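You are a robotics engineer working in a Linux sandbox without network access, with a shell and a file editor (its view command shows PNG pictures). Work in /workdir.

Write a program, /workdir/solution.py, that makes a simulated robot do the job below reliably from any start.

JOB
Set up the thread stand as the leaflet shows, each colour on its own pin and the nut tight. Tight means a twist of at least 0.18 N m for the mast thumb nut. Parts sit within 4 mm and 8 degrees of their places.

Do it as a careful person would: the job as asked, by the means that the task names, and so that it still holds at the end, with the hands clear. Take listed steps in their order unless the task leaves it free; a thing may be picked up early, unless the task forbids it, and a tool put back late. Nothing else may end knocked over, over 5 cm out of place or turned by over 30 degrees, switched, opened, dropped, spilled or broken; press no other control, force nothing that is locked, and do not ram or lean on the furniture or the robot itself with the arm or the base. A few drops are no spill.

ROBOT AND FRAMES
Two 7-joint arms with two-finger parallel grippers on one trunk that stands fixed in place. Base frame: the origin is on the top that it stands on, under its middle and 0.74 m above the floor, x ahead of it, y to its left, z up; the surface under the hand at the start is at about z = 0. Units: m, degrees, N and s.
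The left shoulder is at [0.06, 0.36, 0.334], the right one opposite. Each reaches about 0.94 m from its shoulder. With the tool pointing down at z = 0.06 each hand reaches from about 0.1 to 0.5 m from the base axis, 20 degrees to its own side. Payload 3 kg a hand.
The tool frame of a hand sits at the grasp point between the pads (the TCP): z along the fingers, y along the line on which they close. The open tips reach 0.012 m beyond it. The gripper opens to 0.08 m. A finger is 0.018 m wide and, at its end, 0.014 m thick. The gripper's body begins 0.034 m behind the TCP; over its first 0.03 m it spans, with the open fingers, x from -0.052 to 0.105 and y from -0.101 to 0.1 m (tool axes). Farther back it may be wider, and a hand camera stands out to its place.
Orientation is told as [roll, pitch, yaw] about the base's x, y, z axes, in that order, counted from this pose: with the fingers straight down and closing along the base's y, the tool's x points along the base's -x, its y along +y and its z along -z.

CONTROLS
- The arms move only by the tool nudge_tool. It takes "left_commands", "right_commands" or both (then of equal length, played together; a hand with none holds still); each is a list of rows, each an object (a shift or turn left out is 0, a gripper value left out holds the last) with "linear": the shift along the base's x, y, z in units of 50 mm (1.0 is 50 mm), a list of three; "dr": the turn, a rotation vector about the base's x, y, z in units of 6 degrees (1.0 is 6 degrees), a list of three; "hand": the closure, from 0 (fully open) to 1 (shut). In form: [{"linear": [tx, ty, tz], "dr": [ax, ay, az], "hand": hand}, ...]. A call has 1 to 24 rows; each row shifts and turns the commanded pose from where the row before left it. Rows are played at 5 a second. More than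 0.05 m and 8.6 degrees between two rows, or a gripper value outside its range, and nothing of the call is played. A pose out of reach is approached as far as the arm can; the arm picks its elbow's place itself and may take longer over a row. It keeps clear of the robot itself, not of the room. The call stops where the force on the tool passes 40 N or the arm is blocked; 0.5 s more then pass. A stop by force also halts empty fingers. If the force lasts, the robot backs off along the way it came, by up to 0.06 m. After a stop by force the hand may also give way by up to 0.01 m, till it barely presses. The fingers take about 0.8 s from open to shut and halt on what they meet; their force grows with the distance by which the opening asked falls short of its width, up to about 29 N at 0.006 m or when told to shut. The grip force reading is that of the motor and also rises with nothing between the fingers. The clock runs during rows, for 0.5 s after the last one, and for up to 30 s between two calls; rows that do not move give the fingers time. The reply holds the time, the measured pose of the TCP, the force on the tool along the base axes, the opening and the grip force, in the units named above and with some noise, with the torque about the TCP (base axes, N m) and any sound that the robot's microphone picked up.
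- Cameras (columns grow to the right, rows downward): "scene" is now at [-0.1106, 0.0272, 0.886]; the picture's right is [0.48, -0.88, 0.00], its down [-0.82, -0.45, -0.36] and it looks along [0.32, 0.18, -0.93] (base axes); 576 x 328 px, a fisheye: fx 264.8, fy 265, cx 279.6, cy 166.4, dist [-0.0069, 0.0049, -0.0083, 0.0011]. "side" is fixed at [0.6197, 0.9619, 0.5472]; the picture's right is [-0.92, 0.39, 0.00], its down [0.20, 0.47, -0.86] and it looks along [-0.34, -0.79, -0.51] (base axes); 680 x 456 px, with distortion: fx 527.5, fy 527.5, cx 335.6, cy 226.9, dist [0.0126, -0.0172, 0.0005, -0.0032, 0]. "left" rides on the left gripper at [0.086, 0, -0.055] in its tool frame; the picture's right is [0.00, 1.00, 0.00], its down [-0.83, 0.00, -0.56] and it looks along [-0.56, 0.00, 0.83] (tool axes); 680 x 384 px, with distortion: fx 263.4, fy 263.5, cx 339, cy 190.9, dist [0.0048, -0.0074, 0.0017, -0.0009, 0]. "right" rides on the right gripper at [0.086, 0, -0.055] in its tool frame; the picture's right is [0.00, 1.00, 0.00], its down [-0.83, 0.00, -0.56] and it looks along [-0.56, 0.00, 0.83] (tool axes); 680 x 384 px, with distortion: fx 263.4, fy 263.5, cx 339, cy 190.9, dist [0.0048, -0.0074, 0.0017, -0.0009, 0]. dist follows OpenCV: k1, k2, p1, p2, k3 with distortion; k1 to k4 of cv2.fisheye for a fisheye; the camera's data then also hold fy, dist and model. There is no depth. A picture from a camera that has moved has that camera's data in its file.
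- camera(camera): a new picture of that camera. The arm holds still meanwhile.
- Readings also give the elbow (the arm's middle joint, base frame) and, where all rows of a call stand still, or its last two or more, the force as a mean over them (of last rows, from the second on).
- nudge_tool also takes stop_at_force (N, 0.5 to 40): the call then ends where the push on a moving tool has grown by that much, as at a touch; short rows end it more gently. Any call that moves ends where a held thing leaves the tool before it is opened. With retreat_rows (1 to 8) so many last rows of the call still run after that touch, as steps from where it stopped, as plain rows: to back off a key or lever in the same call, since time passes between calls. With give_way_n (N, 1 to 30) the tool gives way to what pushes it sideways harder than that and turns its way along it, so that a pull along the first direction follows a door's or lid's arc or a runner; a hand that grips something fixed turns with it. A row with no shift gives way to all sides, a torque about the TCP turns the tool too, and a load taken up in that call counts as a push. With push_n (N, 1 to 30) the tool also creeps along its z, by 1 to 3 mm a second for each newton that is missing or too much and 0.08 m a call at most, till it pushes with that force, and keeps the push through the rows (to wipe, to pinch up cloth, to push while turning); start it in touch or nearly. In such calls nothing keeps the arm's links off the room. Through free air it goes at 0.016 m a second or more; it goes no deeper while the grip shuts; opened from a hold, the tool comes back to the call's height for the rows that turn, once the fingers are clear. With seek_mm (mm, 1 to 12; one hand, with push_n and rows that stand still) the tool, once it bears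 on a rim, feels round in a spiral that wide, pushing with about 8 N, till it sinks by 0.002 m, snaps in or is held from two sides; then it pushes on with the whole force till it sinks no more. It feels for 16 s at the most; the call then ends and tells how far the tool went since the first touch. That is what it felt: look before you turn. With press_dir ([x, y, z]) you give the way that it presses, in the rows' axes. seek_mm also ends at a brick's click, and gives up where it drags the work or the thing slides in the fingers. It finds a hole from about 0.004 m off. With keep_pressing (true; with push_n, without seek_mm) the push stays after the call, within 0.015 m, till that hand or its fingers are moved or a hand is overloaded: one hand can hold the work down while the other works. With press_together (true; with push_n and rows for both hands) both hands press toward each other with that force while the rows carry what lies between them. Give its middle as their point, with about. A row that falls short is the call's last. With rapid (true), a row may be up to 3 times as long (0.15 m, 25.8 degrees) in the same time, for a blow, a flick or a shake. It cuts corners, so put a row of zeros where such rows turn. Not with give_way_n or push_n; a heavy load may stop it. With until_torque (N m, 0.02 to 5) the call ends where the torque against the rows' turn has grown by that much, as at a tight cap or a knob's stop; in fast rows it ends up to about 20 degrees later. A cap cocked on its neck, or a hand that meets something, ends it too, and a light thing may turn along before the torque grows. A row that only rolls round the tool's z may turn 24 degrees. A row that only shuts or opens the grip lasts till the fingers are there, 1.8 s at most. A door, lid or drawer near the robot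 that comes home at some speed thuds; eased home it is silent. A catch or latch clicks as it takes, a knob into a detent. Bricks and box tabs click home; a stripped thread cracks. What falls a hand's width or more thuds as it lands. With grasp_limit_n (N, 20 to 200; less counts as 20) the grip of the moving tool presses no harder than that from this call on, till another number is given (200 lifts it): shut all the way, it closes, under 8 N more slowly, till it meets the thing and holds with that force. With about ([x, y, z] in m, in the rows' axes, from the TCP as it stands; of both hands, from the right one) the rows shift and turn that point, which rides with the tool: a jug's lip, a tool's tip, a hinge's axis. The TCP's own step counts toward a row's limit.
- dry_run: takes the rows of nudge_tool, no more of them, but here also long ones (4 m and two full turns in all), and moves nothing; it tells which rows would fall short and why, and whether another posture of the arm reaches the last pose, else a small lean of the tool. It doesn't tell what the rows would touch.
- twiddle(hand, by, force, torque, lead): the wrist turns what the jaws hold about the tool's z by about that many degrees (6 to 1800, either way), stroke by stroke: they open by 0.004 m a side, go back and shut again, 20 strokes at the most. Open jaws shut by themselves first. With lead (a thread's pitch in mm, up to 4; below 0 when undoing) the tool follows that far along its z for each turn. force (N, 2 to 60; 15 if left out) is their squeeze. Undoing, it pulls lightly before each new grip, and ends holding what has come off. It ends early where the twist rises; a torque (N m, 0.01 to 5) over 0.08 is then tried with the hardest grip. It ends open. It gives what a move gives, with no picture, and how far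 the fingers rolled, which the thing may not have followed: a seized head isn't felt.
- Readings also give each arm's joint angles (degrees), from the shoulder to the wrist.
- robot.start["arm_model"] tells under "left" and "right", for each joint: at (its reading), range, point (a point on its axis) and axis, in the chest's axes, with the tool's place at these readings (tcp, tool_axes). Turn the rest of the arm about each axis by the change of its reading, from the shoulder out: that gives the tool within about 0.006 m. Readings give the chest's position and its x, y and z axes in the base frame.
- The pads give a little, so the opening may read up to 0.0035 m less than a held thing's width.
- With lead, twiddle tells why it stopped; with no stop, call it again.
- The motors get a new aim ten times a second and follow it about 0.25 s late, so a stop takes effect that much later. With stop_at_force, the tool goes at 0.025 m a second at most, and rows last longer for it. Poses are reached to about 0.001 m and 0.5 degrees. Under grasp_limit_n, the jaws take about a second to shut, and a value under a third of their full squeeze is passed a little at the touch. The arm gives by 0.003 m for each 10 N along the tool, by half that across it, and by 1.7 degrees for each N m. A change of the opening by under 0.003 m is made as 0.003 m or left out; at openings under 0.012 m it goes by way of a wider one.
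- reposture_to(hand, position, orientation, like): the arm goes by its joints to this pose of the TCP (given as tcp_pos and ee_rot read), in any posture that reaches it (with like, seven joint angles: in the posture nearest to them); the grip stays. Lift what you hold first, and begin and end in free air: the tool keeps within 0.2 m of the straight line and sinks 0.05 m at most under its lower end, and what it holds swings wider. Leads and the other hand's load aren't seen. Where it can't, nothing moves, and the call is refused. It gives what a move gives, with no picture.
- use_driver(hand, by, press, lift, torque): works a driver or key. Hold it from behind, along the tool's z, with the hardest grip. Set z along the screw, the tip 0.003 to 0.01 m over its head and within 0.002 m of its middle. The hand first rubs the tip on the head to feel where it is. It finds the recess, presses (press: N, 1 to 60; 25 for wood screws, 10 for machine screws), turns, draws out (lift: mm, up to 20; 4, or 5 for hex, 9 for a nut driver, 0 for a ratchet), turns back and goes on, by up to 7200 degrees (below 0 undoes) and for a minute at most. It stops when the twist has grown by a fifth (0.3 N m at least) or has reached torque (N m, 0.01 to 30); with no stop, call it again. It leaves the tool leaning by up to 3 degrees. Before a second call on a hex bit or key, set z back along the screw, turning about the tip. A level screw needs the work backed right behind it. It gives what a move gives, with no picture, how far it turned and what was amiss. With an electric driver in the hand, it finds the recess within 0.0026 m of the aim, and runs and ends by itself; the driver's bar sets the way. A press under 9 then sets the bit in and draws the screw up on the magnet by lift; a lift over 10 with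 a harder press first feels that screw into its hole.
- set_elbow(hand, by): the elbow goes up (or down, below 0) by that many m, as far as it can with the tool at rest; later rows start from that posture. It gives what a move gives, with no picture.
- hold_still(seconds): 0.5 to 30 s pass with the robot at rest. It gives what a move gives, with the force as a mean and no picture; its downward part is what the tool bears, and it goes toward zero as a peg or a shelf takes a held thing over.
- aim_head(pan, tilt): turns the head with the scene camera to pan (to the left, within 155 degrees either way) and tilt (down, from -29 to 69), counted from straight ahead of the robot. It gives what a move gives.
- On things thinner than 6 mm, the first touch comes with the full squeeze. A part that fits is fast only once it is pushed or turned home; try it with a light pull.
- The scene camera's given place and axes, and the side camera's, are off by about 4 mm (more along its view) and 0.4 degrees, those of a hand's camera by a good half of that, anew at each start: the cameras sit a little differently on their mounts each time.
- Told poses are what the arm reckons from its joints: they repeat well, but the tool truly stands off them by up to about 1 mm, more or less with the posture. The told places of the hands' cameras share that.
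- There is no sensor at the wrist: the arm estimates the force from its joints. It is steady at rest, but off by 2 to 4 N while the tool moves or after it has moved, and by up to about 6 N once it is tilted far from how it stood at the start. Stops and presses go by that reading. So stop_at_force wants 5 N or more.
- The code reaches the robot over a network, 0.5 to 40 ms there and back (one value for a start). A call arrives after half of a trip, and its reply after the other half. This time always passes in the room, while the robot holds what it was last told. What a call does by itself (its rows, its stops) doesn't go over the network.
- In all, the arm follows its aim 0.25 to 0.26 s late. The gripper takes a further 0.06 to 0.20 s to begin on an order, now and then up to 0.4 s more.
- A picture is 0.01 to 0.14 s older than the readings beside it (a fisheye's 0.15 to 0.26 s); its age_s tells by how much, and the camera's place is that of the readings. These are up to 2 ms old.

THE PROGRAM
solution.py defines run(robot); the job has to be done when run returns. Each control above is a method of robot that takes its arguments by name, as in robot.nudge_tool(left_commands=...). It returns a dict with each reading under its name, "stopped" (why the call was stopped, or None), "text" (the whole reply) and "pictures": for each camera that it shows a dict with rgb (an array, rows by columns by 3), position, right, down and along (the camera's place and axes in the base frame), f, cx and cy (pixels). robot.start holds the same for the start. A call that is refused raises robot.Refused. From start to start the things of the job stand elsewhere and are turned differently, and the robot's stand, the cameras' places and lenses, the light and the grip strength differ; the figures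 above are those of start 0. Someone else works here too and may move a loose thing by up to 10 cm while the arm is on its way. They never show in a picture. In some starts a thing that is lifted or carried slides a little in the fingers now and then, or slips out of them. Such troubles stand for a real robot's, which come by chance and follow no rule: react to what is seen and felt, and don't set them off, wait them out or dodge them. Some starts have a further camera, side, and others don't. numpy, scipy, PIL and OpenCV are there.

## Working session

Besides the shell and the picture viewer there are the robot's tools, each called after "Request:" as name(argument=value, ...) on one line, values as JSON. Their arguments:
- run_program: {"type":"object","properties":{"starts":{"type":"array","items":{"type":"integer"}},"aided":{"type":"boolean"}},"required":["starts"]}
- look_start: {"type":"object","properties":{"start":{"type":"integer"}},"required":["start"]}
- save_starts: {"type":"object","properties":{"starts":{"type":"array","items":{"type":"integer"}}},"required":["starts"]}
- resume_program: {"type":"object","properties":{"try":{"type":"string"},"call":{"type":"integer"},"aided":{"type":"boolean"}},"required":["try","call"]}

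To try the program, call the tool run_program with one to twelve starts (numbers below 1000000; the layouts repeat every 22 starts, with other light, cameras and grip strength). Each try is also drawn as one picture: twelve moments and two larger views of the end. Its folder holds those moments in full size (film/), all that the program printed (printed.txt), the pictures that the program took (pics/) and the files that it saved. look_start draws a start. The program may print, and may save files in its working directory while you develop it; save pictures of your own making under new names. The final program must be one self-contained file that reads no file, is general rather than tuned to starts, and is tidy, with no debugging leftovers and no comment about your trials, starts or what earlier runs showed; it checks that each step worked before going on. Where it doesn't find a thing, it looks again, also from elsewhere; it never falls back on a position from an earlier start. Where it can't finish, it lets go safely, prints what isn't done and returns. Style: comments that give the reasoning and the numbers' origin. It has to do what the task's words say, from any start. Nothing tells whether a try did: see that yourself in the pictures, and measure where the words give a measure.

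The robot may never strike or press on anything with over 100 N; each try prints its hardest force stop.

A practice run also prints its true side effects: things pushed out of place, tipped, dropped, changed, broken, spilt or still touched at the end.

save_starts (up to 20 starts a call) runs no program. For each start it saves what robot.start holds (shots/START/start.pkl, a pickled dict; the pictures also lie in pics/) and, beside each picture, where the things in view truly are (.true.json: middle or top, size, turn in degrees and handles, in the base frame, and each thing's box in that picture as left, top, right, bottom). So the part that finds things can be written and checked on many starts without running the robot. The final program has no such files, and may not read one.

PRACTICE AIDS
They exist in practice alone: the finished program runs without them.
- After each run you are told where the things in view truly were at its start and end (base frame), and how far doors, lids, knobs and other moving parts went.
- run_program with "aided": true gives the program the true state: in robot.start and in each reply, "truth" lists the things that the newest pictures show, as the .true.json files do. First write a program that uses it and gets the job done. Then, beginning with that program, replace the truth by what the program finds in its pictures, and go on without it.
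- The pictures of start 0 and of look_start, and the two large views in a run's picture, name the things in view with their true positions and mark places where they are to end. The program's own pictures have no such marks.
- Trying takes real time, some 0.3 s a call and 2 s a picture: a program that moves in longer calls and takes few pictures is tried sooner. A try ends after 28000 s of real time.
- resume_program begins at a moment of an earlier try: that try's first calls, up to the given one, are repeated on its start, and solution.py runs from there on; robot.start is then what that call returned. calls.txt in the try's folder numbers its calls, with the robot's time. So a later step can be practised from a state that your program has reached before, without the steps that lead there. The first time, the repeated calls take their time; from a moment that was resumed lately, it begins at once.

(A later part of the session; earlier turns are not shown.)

```bash
cd /workdir; cat dev/src/1_geom.py dev/src/2_shapes.py
```

```text
"""Set up the thread stand as its leaflet shows.

The parts are known shapes. The hand cameras find them by matching those shapes
to the edges in the pictures; a model of the arms and of the workplace chooses
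grips and paths that touch nothing else. Every part is looked at before it is
taken, in the hand before it is put on, and again after the hand has let go.

Lengths are in m and angles in rad, except in the drawings of the parts (mm)
and where a name or a comment says degrees. A pose is a 4 x 4 matrix.
"""
import re
from collections import Counter, namedtuple

import cv2
import numpy as np
from scipy.optimize import linear_sum_assignment
from scipy.spatial.transform import Rotation

MM = 1e-3
DEG = np.pi / 180
UP = np.array([0.0, 0.0, 1.0])
HANDS = ('left', 'right')
TOOL_DOWN = np.diag([-1.0, 1.0, -1.0])  # the tool's axes at roll = pitch = yaw = 0


# ------------------------------------------------------------------ geometry

def turn(vector):
    return Rotation.from_rotvec(vector).as_matrix()


def turn_of(matrix):
    return Rotation.from_matrix(matrix).as_rotvec()


def about_y(angle):
    return turn([0, angle, 0])


def about_z(angle):
    return turn([0, 0, angle])


def pose(place=(0, 0, 0), axes=np.eye(3)):
    result = np.eye(4)
    result[:3, :3], result[:3, 3] = axes, place
    return result


def shifted(frame, shift):
    return pose(frame[:3, 3] + shift, frame[:3, :3])


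def inverse(frame):
    return pose(-frame[:3, 3] @ frame[:3, :3], frame[:3, :3].T)


def carry(frame, points):
    """Points given in a frame (or in each of a stack of frames), seen from outside it."""
    return points @ np.swapaxes(frame[..., :3, :3], -1, -2) + frame[..., None, :3, 3]


def between(first, second, share):
    swing = turn_of(second[:3, :3] @ first[:3, :3].T)
    return pose(first[:3, 3] + share * (second[:3, 3] - first[:3, 3]),
                turn(share * swing) @ first[:3, :3])


def distance(first, second):
    return np.linalg.norm(first[:3, 3] - second[:3, 3])


def angle_between(first, second):
    return np.arccos(np.clip(first @ second, -1, 1))


def tilt(frame):
    return angle_between(frame[:3, 2], UP)


def heading(frame):
    return np.arctan2(frame[1, 0], frame[0, 0])


def unit(vectors):
    return vectors / (np.linalg.norm(vectors, axis=-1, keepdims=True) + 1e-12)


def ramp(value, low, high):
    return np.clip((value - low) / (high - low), 0, 1)


# A solid is a convex body: rows (n, d) of planes, with n . x + d < 0 inside. All
# have as many planes, so that one product tests points against many of them.
SIDES = 16


def frustum(r0, z0, r1, z1, at=(0, 0)):
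    angles = np.arange(SIDES) * 2 * np.pi / SIDES
    inset = np.cos(np.pi / SIDES)  # inscribed, so that it never hides its own outline
    slope = inset * (r1 - r0) / (z1 - z0)
    normals = np.c_[np.cos(angles), np.sin(angles), np.full(SIDES, -slope)]
    sides = np.c_[normals, slope * z0 - inset * r0 - normals[:, :2] @ at] / np.hypot(1, slope)
    return np.r_[sides, [[0, 0, 1, -z1], [0, 0, -1, z0]]]


def box(low, high):
    planes = np.r_[np.c_[np.eye(3), -np.array(high)], np.c_[-np.eye(3), low]]
    return np.resize(planes, (SIDES + 2, 4))


def placed(solids, frame):
    return np.asarray(solids) @ inverse(frame)


def plane_distances(points, solids):
    flat = solids.reshape(-1, 4)
    return (points @ flat[:, :3].T + flat[:, 3]).reshape(len(points), *solids.shape[:2])


def hidden(points, eye, solids):
    """Which points have a solid between them and the eye."""
    near, far = plane_distances(points, solids), plane_distances(eye[None], solids)
    near = near + 0.3 * MM  # a point on a solid's surface is not inside it
    with np.errstate(divide='ignore', invalid='ignore'):
        crossing = near / (near - far)
    enters = np.where(far < near, crossing, 0).max(axis=2)
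    leaves = np.where(far > near, crossing, 1).min(axis=2)
    return (enters < leaves).any(axis=1)


# -------------------------------------------------------------------- shapes

class Shape:
    """The drawing of a part, in mm, standing on z = 0 as it does on the stand.

    It gives the edges that a camera sees, solids that hide or block things,
    spots where the part shows its colour, and points that outline its bulk.
    """

    def __init__(self, name, colour):
        self.name, self.colour = name, colour
        self.points, self.tangents = np.zeros((0, 3)), np.zeros((0, 3))
        self.spots, self.bulk = np.zeros((0, 3)), np.zeros((0, 3))
        self.rounds, self.solids = [], []

    @property
    def height(self):
        return self.bulk[:, 2].max()

    @property
    def radius(self):
        return np.hypot(*self.bulk[:, :2].T).max()

    @staticmethod
    def circle(radius, z, at=(0, 0), count=None):
        count = count or int(np.clip(radius * 1.6, 10, 36))
        angles = np.arange(count) * 2 * np.pi / count
        out = np.c_[np.cos(angles), np.sin(angles), np.zeros(count)]
        return (radius * out + [*at, z]) * MM, np.cross(UP, out)

    def add(self, points, tangents):
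        self.points, self.tangents = np.r_[self.points, points], np.r_[self.tangents, tangents]
        return self

    def ring(self, radius, z, at=(0, 0)):
        return self.add(*self.circle(radius, z, at))

    def line(self, start, end):
        span = np.subtract(end, start)
        count = int(np.clip(np.linalg.norm(span) / 7, 3, 16))
        shares = (np.arange(count)[:, None] + 1) / (count + 1)  # corners are blurred: left out
        return self.add((start + shares * span) * MM, np.tile(unit(span), (count, 1)))

    @staticmethod
    def corners(half_x, half_y, z, at=(0, 0), degrees=0):
        flat = np.array([[1, 1, 0], [-1, 1, 0], [-1, -1, 0], [1, -1, 0]]) * [half_x, half_y, 0]
        return flat @ about_z(degrees * DEG).T + [*at, z]

    def oblong(self, *size, **where):
        corners = self.corners(*size, **where)
        for start, end in zip(corners, np.roll(corners, 1, axis=0)):
            self.line(start, end)
        return self

    def round(self, r0, z0, r1, z1, at=(0, 0), rims=(0, 1)):
        self.rounds.append(np.array([r0, z0, r1, z1, *at]) * MM)
        self.solids.append(frustum(r0 * MM, z0 * MM, r1 * MM, z1 * MM, np.array(at) * MM))
        for share in np.linspace(0, 1, 2 + int((z1 - z0) / 12)):
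            radius = r0 + share * (r1 - r0)
            self.bulk = np.r_[self.bulk, self.circle(radius, z0 + share * (z1 - z0), at, 12)[0]]
        for rim in rims:
            self.ring(*((r0, z0), (r1, z1))[rim], at)
        return self

    def block(self, half_x, half_y, z0, z1, degrees=0, rims=(0, 1)):
        solid = box(np.array([-half_x, -half_y, z0]) * MM, np.array([half_x, half_y, z1]) * MM)
        self.solids.append(placed(solid, pose(axes=about_z(degrees * DEG))))
        for z in np.linspace(z0, z1, 2 + int((z1 - z0) / 12)):
            for reach in np.linspace(half_x, 0, 1 + int(half_x / 12), endpoint=False):
                self.bulk = np.r_[self.bulk, self.corners(reach, half_y, z, degrees=degrees) * MM]
        if z1 - z0 > 10:
            for foot in self.corners(half_x, half_y, z0, degrees=degrees):
                self.line(foot, foot + [0, 0, z1 - z0])
        for rim in rims:
            self.oblong(half_x, half_y, (z0, z1)[rim], degrees=degrees)
        return self

    def paint(self, *circles):
        self.spots = np.concatenate([self.spots] + [self.circle(*c, count=8)[0] for c in circles])
        return self

    def edges(self, eye):
        """Points and tangents of the creases, and of the round bodies' outlines from the eye."""
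        points, tangents = [self.points], [self.tangents]
        for r0, z0, r1, z1, x, y in self.rounds:
            level = r0 + (r1 - r0) * (eye[2] - z0) / (z1 - z0)  # the radius at the eye's height
            away = np.hypot(eye[0] - x, eye[1] - y)
            if abs(level) >= away or z1 - z0 < 8 * MM:
                continue
            count = int(np.clip((z1 - z0) / (5 * MM), 2, 14))
            shares = (np.arange(count)[:, None] + 1) / (count + 1)
            for side in (-1, 1):
                angle = np.arctan2(eye[1] - y, eye[0] - x) + side * np.arccos(level / away)
                out = np.array([np.cos(angle), np.sin(angle), 0])
                span = (r1 - r0) * out + (z1 - z0) * UP
                points.append(r0 * out + [x, y, z0] + shares * span)
                tangents.append(np.tile(unit(span), (count, 1)))
        return np.concatenate(points), np.concatenate(tangents)


# The sizes were measured on the parts, by fitting these drawings to close pictures.
PIN_PITCH, PIN_TOP, PLATE_TOP = 58, 90, 14
LABEL_X = -83  # the base's x runs from its FRONT label to its back


def draw_base():
    shape = Shape('base', 'red').oblong(13, 27, PLATE_TOP, at=(LABEL_X, 0))
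    shape.spots = np.concatenate([Shape.corners(9.5, y, PLATE_TOP, at=(LABEL_X, 0)) for y in (8, 22)]) * MM
    shape.solids.append(box([-0.099, -0.099, 0], [0.099, 0.099, 12.5 * MM]))
    shape.block(13.3, 13.3, PLATE_TOP, 44, degrees=45, rims=(0,))  # the mast's socket
    shape.oblong(13.3, 13.3, 45.8, degrees=45).oblong(7.25, 7.25, 42.7, degrees=45)
    for quarter in range(4):
        axes = about_z(quarter * np.pi / 2)
        shape.line(axes @ [99.3, -69, 13], axes @ [99.3, 69, 13])
        points, tangents = Shape.circle(30.3, 13, (69, 69), 20)
        shape.add(points[1:5] @ axes.T, tangents[1:5] @ axes.T)
        shape.round(3, PLATE_TOP, 3, PIN_TOP - 2, (axes @ [PIN_PITCH, PIN_PITCH, 0])[:2], rims=())
    return shape


def draw_mast():
    shape = Shape('mast', None).block(6.8, 6.8, 0, 176.3).block(4.9, 4.9, 176.3, 203.3, rims=(1,))
    return shape.round(2.9, 203.3, 2.9, 219, rims=()).ring(2, 220)


def draw_arm():
    shape = Shape('guide arm', 'dark').block(93.5, 9.9, 0, 6.2, rims=(1,)).oblong(5.3, 5.3, 6.2)
    for x in (-82, 82):  # the eyelets
        shape.ring(6.1, 6.5, (x, 0)).ring(2.7, 6.5, (x, 0))
    return shape.paint((5, 6.2, (-60, 0)), (5, 6.2, (60, 0)))


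BASE, MAST, ARM = draw_base(), draw_mast(), draw_arm()
PAD = Shape('pad', 'dark').round(29, 0, 29, 10).ring(3.8, 10).ring(3.8, 0).paint((20, 10), (20, 0))
HOLDER = (Shape('holder', 'blue').round(20.9, 0, 15, 50).ring(3.1, 50).ring(3.1, 0)
          .paint((9, 50), (18, 25), (12, 0)))
CONE = (Shape('cone', 'pale').round(27.8, 0, 26.4, 11, rims=(0,)).round(30.8, 11, 22.5, 99)
        .round(22.5, 99, 14.5, 104, rims=(1,)).round(14.5, 104, 13, 118, rims=(1,))
        .ring(10, 118).paint((11.5, 118), (13.8, 111)))
SPACER = (Shape('spacer', 'pale').round(12, 0, 12, 18).ring(7.4, 18).ring(7.4, 0)
          .paint((9.7, 18), (12, 9), (9.7, 0)))
NUT = (Shape('nut', 'red').round(7.8, 0, 7.8, 5.7, rims=(0,)).round(12.7, 5.7, 12.7, 15.8)
       .ring(2.9, 15.8).ring(2.9, 0).paint((8, 15.8), (12.7, 11), (10, 5.7)))
# The wooden socket in which the mast is kept; it is fixed to the workplace.
RACK = Shape("mast's rest", None).block(13.5, 13.5, 0, 30)


class Part:
    def __init__(self, shape, frame):
        self.shape, self.pose = shape, frame
        self.score = 0.0  # how well the last pictures bore it out
        self.tints = []  # a cone's thread, as each picture showed it

    @property
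    def middle(self):
        return self.pose[:3, 3] + self.pose[:3, 2] * self.shape.height / 2

    def solids(self):
        return placed(self.shape.solids, self.pose)


def solids_of(parts):
    return np.concatenate([np.zeros((0, SIDES + 2, 4))] + [part.solids() for part in parts])


def finger_solids(gap):
    """In the tool's frame: 14 mm thick at the tips, 26 mm at the palm; 1 mm is added round them."""
    finger = box([-0.011, gap / 2 - MM, -0.06], [0.011, 0.1, 0.013])
    finger[6] = np.array([0, 1, 0.26, -gap / 2 - 0.0185]) / np.hypot(1, 0.26)
    return np.array([finger, finger * [1, -1, 1, 1]])
```

```bash
cd /workdir; cat dev/src/3_vision.py dev/src/4_search.py
```

```text
# -------------------------------------------------------------------- vision

BINS = 8  # directions of an edge that the search tells apart


class Camera:
    """A hand camera. It sits a few mm off its told place; that offset is fitted on the base."""

    def __init__(self):
        self.offset = np.zeros(6)
        self.maps, self.gains = None, None


class View:
    """A picture from a hand camera, freed of its distortion."""

    def __init__(self, picture, camera, tool, gap):
        self.camera, self.tool = camera, tool
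        self.focal = np.array([picture['f'], picture.get('fy', picture['f'])])
        self.centre = np.array([picture['cx'], picture['cy']])
        self.size = np.array(picture['rgb'].shape[1::-1])
        if camera.maps is None:
            lens = np.array([[self.focal[0], 0, self.centre[0]], [0, self.focal[1], self.centre[1]], [0, 0, 1]])
            model = cv2.fisheye if 'fisheye' in picture.get('model', '') else cv2
            camera.maps = model.initUndistortRectifyMap(
                lens, np.array(picture.get('dist', [0.0] * 5)), np.eye(3), lens,
                tuple(map(int, self.size)), cv2.CV_32FC1)
        flat = cv2.remap(picture['rgb'].astype(np.float32), *camera.maps, cv2.INTER_CUBIC,
                         borderMode=cv2.BORDER_REPLICATE)
        if camera.gains is None:  # the first picture is mostly grey table: that gives the colour cast
            colours = flat[::4, ::4].reshape(-1, 3)
            low, high = np.percentile(colours.sum(axis=1), (50, 90))
            grey = np.median(colours[(colours.sum(axis=1) >= low) & (colours.sum(axis=1) <= high)], axis=0)
            camera.gains = grey.mean() / grey
        self.image = np.maximum(cv2.GaussianBlur(flat, (0, 0), 0.6), 0) * camera.gains
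        self.grain = np.median(np.linalg.norm(self.image[::3, 1:] - self.image[::3, :-1], axis=2))
        self.light = np.percentile(self.image[::4, ::4].mean(axis=2), 80)  # about the table's level
        axes = turn(turn_of(np.c_[picture['right'], picture['down'], picture['along']]))
        self.told = pose(picture['position'], axes)
        self.screens = placed(finger_solids(gap), tool)  # what rides with the camera and blocks its view
        self.layers = None

    @property
    def pose(self):
        return self.told @ pose(self.camera.offset[:3], turn(self.camera.offset[3:]))

    def clear_step(self, colours):
        """The change of colour over one pixel that is surely an edge, not grain or shading."""
        return 1 + 1.5 * self.grain + 0.025 * np.linalg.norm(colours, axis=-1)

    def pixels(self, local):
        return local[..., :2] / np.maximum(local[..., 2:], 1e-3) * self.focal + self.centre

    def inside(self, pixels):
        return ((pixels > 6) & (pixels < self.size - 7)).all(axis=-1)

    def sees(self, points, solids):
        frame = self.pose
        seen = self.inside(self.pixels(carry(inverse(frame), points)))
        if seen.any():
            seen[seen] = ~hidden(points[seen], frame[:3, 3], np.r_[solids, self.screens])
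        return seen

    def colours(self, points):
        pixels = np.round(self.pixels(carry(inverse(self.pose), points))).astype(int)
        return self.image[pixels[:, 1], pixels[:, 0]]

    def outline(self, part):
        """The part's edges that it does not hide itself: their points, and normals in the picture."""
        frame = self.pose
        eye = carry(inverse(part.pose), frame[None, :3, 3])[0]
        points, tangents = part.shape.edges(eye)
        shown = ~hidden(points, eye, np.array(part.shape.solids))
        to_camera = inverse(frame) @ part.pose
        local, ahead = carry(to_camera, points[shown]), tangents[shown] @ to_camera[:3, :3].T
        along = unit(ahead[:, :2] * local[:, 2:] - local[:, :2] * ahead[:, 2:])
        return carry(frame, local), np.c_[along[:, 1], -along[:, 0]]

    def find_edges(self, pixels, normals, reach):
        """For each point, the offset along its normal of the likeliest edge, and how clear that is."""
        steps = np.arange(-reach - 1, reach + 1.01, 0.5)
        tangents = normals[:, ::-1] * [-1, 1]
        lines = pixels[:, None] + steps[:, None] * normals[:, None]
        rows = [cv2.remap(self.image, (lines + side * tangents[:, None]).astype(np.float32), None,
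                          cv2.INTER_LINEAR, borderMode=cv2.BORDER_REPLICATE) for side in (-1, 0, 1)]
        profile = sum(rows) / 3
        slope = np.linalg.norm(profile[:, 2:] - profile[:, :-2], axis=2)
        askew = np.linalg.norm(rows[2] - rows[0], axis=2)[:, 2:-2] / 2  # an edge that crosses ours
        before, here, after = slope[:, :-2], slope[:, 1:-1], slope[:, 2:]
        clear = (here - askew) / self.clear_step(profile[:, 2:-2])
        clear = np.maximum(clear, 0) * ((here >= after) & (here > before))
        steps = steps[2:-2]
        best = (np.sqrt(clear) * np.exp(-(steps / reach) ** 2)).argmax(axis=1)
        pick = np.arange(len(best)), best
        bend = np.minimum((before - 2 * here + after)[pick], -1e-6)
        offsets = steps[best] + np.clip(0.25 * (before - after)[pick] / bend, -0.5, 0.5)
        return offsets, ramp(clear[pick], 0.25, 1)

    def search_layers(self):
        """Maps of the edges in each direction, followed by maps of the parts' colours."""
        if self.layers is None:
            image = cv2.GaussianBlur(self.image, (0, 0), 0.6)
            dy, dx = np.gradient(image, axis=(0, 1))
            bright = self.clear_step(image)
            xx, xy, yy = (dx * dx).sum(2), (dx * dy).sum(2), (dy * dy).sum(2)
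            slopes = [np.sqrt(np.maximum(c * c * xx + 2 * c * s * xy + s * s * yy, 0)) / bright
                      for c, s in zip(np.cos(np.arange(BINS) * np.pi / BINS), np.sin(np.arange(BINS) * np.pi / BINS))]
            layers = []
            for index, slope in enumerate(slopes):
                edge = ramp(slope - 1.2 * slopes[index - BINS // 2], 0.2, 1).astype(np.float32)
                edge = cv2.GaussianBlur(edge, (0, 0), 0.7)
                layers.append(edge - 0.5 * cv2.blur(edge, (15, 15)))  # clutter matches anything
            layers += [likeness(image, colour, self.light) for colour in COLOURS]
            self.layers = np.array(layers, np.float16)
        return self.layers


COLOURS = ('red', 'blue', 'dark', 'pale')


def likeness(rgb, colour, light):
    """0 to 1. Ratios are used, with room for casts of 15 %; light is the bright table's level."""
    red, green, blue = np.moveaxis(rgb, -1, 0)
    if colour == 'red':  # wood has red - green = green - blue
        return ramp((red - 2 * green + blue) / (red + green + 20), 0.06, 0.16) * ramp(red / (green + 5), 1.1, 1.3)
    if colour == 'blue':
        return ramp((blue - (red + green) / 2) / (blue + 20), 0.12, 0.25)
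    grey = ramp((rgb.max(axis=-1) - rgb.min(axis=-1)) / (rgb.max(axis=-1) + 30), 0.42, 0.28)
    level = rgb.mean(axis=-1) / light
    return grey * (ramp(level, 0.95, 0.7) if colour == 'dark' else ramp(level, 0.25, 0.45))


def slide(view, part, reach, step):
    """Scores of the part's match at level shifts of up to reach from its place."""
    layers, to_camera = view.search_layers(), inverse(view.pose)
    line = np.arange(-reach, reach + step / 2, step)
    shifts = np.stack(np.meshgrid(line, line, [0]), axis=-1).reshape(-1, 3)
    moves = (shifts @ to_camera[:3, :3].T).astype(np.float32)

    def read(points, layer):
        local = carry(to_camera, points).astype(np.float32)[:, None] + moves
        depth = np.maximum(local[..., 2], 1e-3)
        u, v = (local[..., k] / depth * np.float32(view.focal[k]) + np.float32(view.centre[k] + 0.5) for k in (0, 1))
        inside = (u > 3) & (v > 3) & (u < view.size[0] - 3) & (v < view.size[1] - 3)
        index = (layer * view.size[1] + v.astype(int)) * view.size[0] + u.astype(int)
        values = layers.ravel()[index * inside] * inside
        return values.sum(axis=0, dtype=float) / np.maximum(inside.sum(axis=0), 0.7 * len(points))

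    scores = np.ones(len(shifts))
    if part.shape.colour:
        spots = carry(part.pose, part.shape.spots)
        spots = spots[~hidden(spots, view.pose[:3, 3], part.solids())]
        if len(spots):
            scores = ramp(read(spots, BINS + COLOURS.index(part.shape.colour)), 0.2, 0.7)
    if scores.max() > 0.5:
        points, normals = view.outline(part)
        bins = np.round(np.arctan2(normals[:, 1], normals[:, 0]) / np.pi * BINS).astype(int) % BINS
        every = 1 + len(points) // 90
        return shifts, scores * read(points[::every], bins[::every, None])
    return shifts, 0 * scores


def matches(part, view, reach, solids):
    """Seen edge points of the part, their normals, offsets to the picture's edges, and clearness."""
    points, normals = view.outline(part)
    seen = view.sees(points, solids)
    points, normals = points[seen], normals[seen]
    if len(points) == 0:
        return points, normals, np.zeros(0), np.zeros(0), 0.0
    pixels = view.pixels(carry(inverse(view.pose), points))
    return (points, normals, *view.find_edges(pixels, normals, reach), seen.mean())


def in_the_way(part, view, others):
    """The solids of those other parts that may hide some of this one."""
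    eye = view.pose[:3, 3]

    def cone_of(thing):
        line = thing.middle - eye
        size = np.hypot(thing.shape.radius, thing.shape.height / 2) * 1.2
        return unit(line), np.arcsin(min(1, size / np.linalg.norm(line)))

    line, width = cone_of(part)
    cones = [(other, *cone_of(other)) for other in others if other is not part]
    return solids_of([other for other, to, wide in cones if angle_between(line, to) < width + wide])


def fit(part, views, others, spread, reaches=(4, 3, 2, 2), prior=None, camera=None):
    """Move the part (and a camera's offset, if one is given) till its edges lie on the pictures'.

    spread holds how far the part may stray from the prior pose: three shifts
    and three turns, in the base's axes or, after a matrix, in that one's.
    """
    prior = part.pose.copy() if prior is None else prior
    axes = np.kron(np.eye(2), spread[0] if len(spread) == 2 else np.eye(3))
    stiff = np.zeros((12, 12))
    stiff[:6, :6] = axes / np.array(spread[1] if len(spread) == 2 else spread) ** 2 @ axes.T
    stiff[6:, 6:] = np.diag(1 / np.repeat([3 * MM, 0.3 * DEG], 3) ** 2)  # the told error of a mount
    screens = [in_the_way(part, view, others) for view in views]
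    for reach in reaches:
        rows, errors, weights = [np.zeros((0, 12))], [np.zeros(0)], [np.zeros(0)]
        for view, solids in zip(views, screens):
            points, normals, offsets, clear, _ = matches(part, view, reach, solids)
            frame = view.pose
            local = carry(inverse(frame), points)
            pull = normals * view.focal / local[:, 2:]
            pull = np.c_[pull, -(pull * local[:, :2]).sum(axis=1) / local[:, 2]]  # pixels for each m
            outer = pull @ frame[:3, :3].T
            mount = -np.c_[pull, np.cross(local, pull)] * (view.camera is camera)
            rows.append(np.c_[outer, np.cross(points - part.pose[:3, 3], outer), mount])
            errors.append(offsets)
            # Errors of about 0.3 px are shared along an edge: a view counts as 25 points at most.
            weights.append(clear / 0.3 ** 2 / max(1, clear.sum() / 25))
        rows, errors, weights = map(np.concatenate, (rows, errors, weights))
        strayed = np.r_[part.pose[:3, 3] - prior[:3, 3], turn_of(part.pose[:3, :3] @ prior[:3, :3].T),
                        camera.offset if camera else np.zeros(6)]
        step = np.zeros(12)
        for scale in reach * np.array([0.6, 0.35, 0.25, 0.2, 0.2]):
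            robust = rows.T * (weights / (1 + ((errors - rows @ step) / scale) ** 2))
            step = np.linalg.solve(robust @ rows + stiff, robust @ errors - stiff @ strayed)
        part.pose = pose(part.pose[:3, 3] + step[:3], turn(step[3:6]) @ part.pose[:3, :3])
        if camera:
            camera.offset = camera.offset + step[6:]


def support(part, views, others, slack=0.8):
    """The share of the part's visible edges that the pictures confirm within slack pixels,
    lowered where its colour is wrong; and how much of it they show, in whole views."""
    scores, shares, tints = [], [], []
    for view in views:
        solids = in_the_way(part, view, others)
        _, _, offsets, clear, share = matches(part, view, 2, solids)
        if share < 0.15:
            continue
        scores.append(np.mean(clear * ramp(abs(offsets), 1.5 * slack, 0.5 * slack)))
        shares.append(share)
        if part.shape.colour:
            spots = carry(part.pose, part.shape.spots)
            spots = spots[view.sees(spots, np.r_[solids, part.solids()])]
            tints.extend(likeness(view.colours(spots), part.shape.colour, view.light))
    if not scores:
        return 0.0, 0.0
    return np.average(scores, weights=shares) * (ramp(np.mean(tints), 0.1, 0.6) if tints else 1), sum(shares)


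# -------------------------------------------------------------------- search

TILE = 0.09  # the table is searched in squares; a part looks much the same within one
TABLE = (0.02, 0.62, -0.72, 0.78)  # x and y ranges in which the arms can get at a part
RESTING = [0.02, 0.02, 0.005, 8 * DEG, 8 * DEG, 10 * DEG]  # on the table, a board or a board's edge
STANDING = [0.02, 0.02, 0.005, 0.1 * DEG, 0.1 * DEG, 10 * DEG]
LEVEL = [0.02, 0.02, MM, 0.3 * DEG, 0.3 * DEG, 10 * DEG]
FOUND, SURE = 0.42, 0.65  # a part's support is 0.5 to 0.95; clutter reaches 0.3, rarely 0.6


def resting_poses(shape, fallen):
    """The ways in which a part stands (or has fallen), with its colour over the origin."""
    def turned(degrees, step, axes=np.eye(3)):
        return [about_z(angle * DEG) @ axes for angle in np.arange(0, degrees, step)]

    if not fallen:
        ways = {BASE: turned(360, 4), ARM: turned(180, 3), MAST: turned(90, 30)}.get(shape, [np.eye(3)])
    elif shape in (BASE, ARM, PAD):
        ways = []
    elif shape is MAST:
        ways = turned(360, 3, about_y(np.pi / 2))
    else:  # on its side, tipped by its taper, or upside down
        taper = {HOLDER: 6.7, CONE: 5.4}.get(shape, 0)
        ways = turned(360, 10, about_y((90 + taper) * DEG)) + [about_y(np.pi)]
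    level = {BASE: 0, ARM: 12 * MM}.get(shape, 5 * MM)  # the boards are 8 mm thick
    middle = shape.spots.mean(axis=0) if shape is BASE else UP * shape.height / 2
    return [pose([*-(axes @ middle)[:2], level - (shape.bulk @ axes[2]).min()], axes) for axes in ways]


def candidates(shape, ways, view, area):
    """The best places of each tile by the coarse search in one view, as (score, pose)."""
    found, eye = [], view.pose[:3, 3]
    layers = view.search_layers()
    for x in np.arange(area[0] + TILE / 2, area[1] + TILE / 2, TILE):
        for y in np.arange(area[2] + TILE / 2, area[3] + TILE / 2, TILE):
            corners = np.r_[Shape.corners(TILE / 2, TILE / 2, 0, (x, y)), [[x, y, 0.01]]]
            pixels = view.pixels(carry(inverse(view.pose), corners))
            if not view.inside(pixels).any() or np.hypot(x - eye[0], y - eye[1]) > 1.4 * eye[2]:
                continue
            if shape.colour in ('red', 'blue'):  # rare colours: most tiles can be passed over
                low, high = np.clip([pixels.min(axis=0) - 30, pixels.max(axis=0) + 30], 0, 9999).astype(int)
                if layers[BINS + COLOURS.index(shape.colour), low[1]:high[1], low[0]:high[0]].max(initial=0) < 0.5:
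                    continue
            best = []
            for way in ways:
                part = Part(shape, shifted(way, [x, y, 0]))
                shifts, scores = slide(view, part, TILE / 2, 3 * MM)
                for _ in range(2):
                    peak = scores.argmax()
                    best.append((scores[peak], shifted(part.pose, shifts[peak])))
                    scores[np.linalg.norm(shifts - shifts[peak], axis=1) < 0.025] = 0
            found += sorted(best, key=lambda entry: -entry[0])[:4]
    return sorted(found, key=lambda entry: -entry[0])


def overlap(part, others):
    """Whether a good share of the part would lie inside other things."""
    core = 0.7 * part.shape.bulk + 0.3 * UP * part.shape.height / 2
    solids = solids_of([other for other in others if other is not part])
    if part.shape is BASE or len(solids) == 0:
        return False
    return np.mean(plane_distances(carry(part.pose, core), solids).max(axis=2).min(axis=1) < 0) > 0.15


def lowest(part):
    return carry(part.pose, part.shape.bulk)[:, 2].min()


def levelled(frame):
    axis = frame[:3, 2] * np.sign(frame[2, 2])
    return pose(frame[:3, 3], turn(np.cross(axis, UP) / np.sinc(angle_between(axis, UP) / np.pi)) @ frame[:3, :3])


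def best_fit(part, views, others, trials, reaches=(4, 3, 2, 2), slack=1.0, enough=2.0):
    """Fit from each (start pose, spread, bonus) and keep the best; returns its support."""
    best = None
    for start, spread, bonus in trials:
        part.pose = start
        fit(part, views, others, spread, reaches)
        score, shown = support(part, views, others, slack)
        if best is None or score + bonus > best[0]:
            best = score + bonus, part.pose, score, shown
        if score > enough:
            break
    _, part.pose, part.score, shown = best
    return part.score, shown


def settle(part, views, others, reaches=(4, 3, 2, 2)):
    """Fit a part that rests somewhere. A flat part's two rims are easily mixed up into a false
    tilt, so it is also fitted as standing level, and that is preferred."""
    trials = [(part.pose, RESTING, 0)]
    if part.shape is BASE:
        trials = [(part.pose, LEVEL, 0)]
    elif abs(part.pose[2, 2]) > np.cos(25 * DEG):
        trials.append((levelled(part.pose), STANDING, 0.04))
    return best_fit(part, views, others, trials, reaches, slack=1.5 if part.shape is BASE else 1)


def search(shape, count, views, others, area=TABLE, fallen=False):
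    """Up to count parts of a shape that are not among the others, best first."""
    ways, found, tried = resting_poses(shape, fallen), [], []
    for view in views if ways else []:
        fresh = [Part(shape, frame) for score, frame in candidates(shape, ways, view, area) if score > 0.08]
        budget = 2 * count + 4
        own = [other for other in views if other.camera is view.camera]  # the arms differ by 2 mm
        for part in fresh:
            if budget == 0 or overlap(part, others + [known for known in found if known.score > SURE]):
                continue
            if any(distance(part.pose, old) < 5 * MM and abs(part.pose - old).max() < 0.05 for old in tried):
                continue
            budget -= 1
            tried.append(part.pose)
            fit(part, [view], others, LEVEL, reaches=(6, 4, 3) if shape is BASE else (3,))
            score, shown = settle(part, own, others, reaches=(6, 4, 3, 2))
            if (score > FOUND and shown > min(1.15, 0.5 * len(own)) and -6 * MM < lowest(part) < 0.03
                    and not overlap(part, others)):
                found.append(part)
        found = distinct(found)
        if sum(part.score > SURE for part in found) >= count:
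            break
    return found[:count]


def distinct(parts):
    """The parts, best first, without those that stand where a better one does."""
    kept = []
    for part in sorted(parts, key=lambda part: -part.score):
        if not any(np.linalg.norm(part.middle - known.middle) < 0.018 or overlap(part, [known]) for known in kept):
            kept.append(part)
    return kept
```

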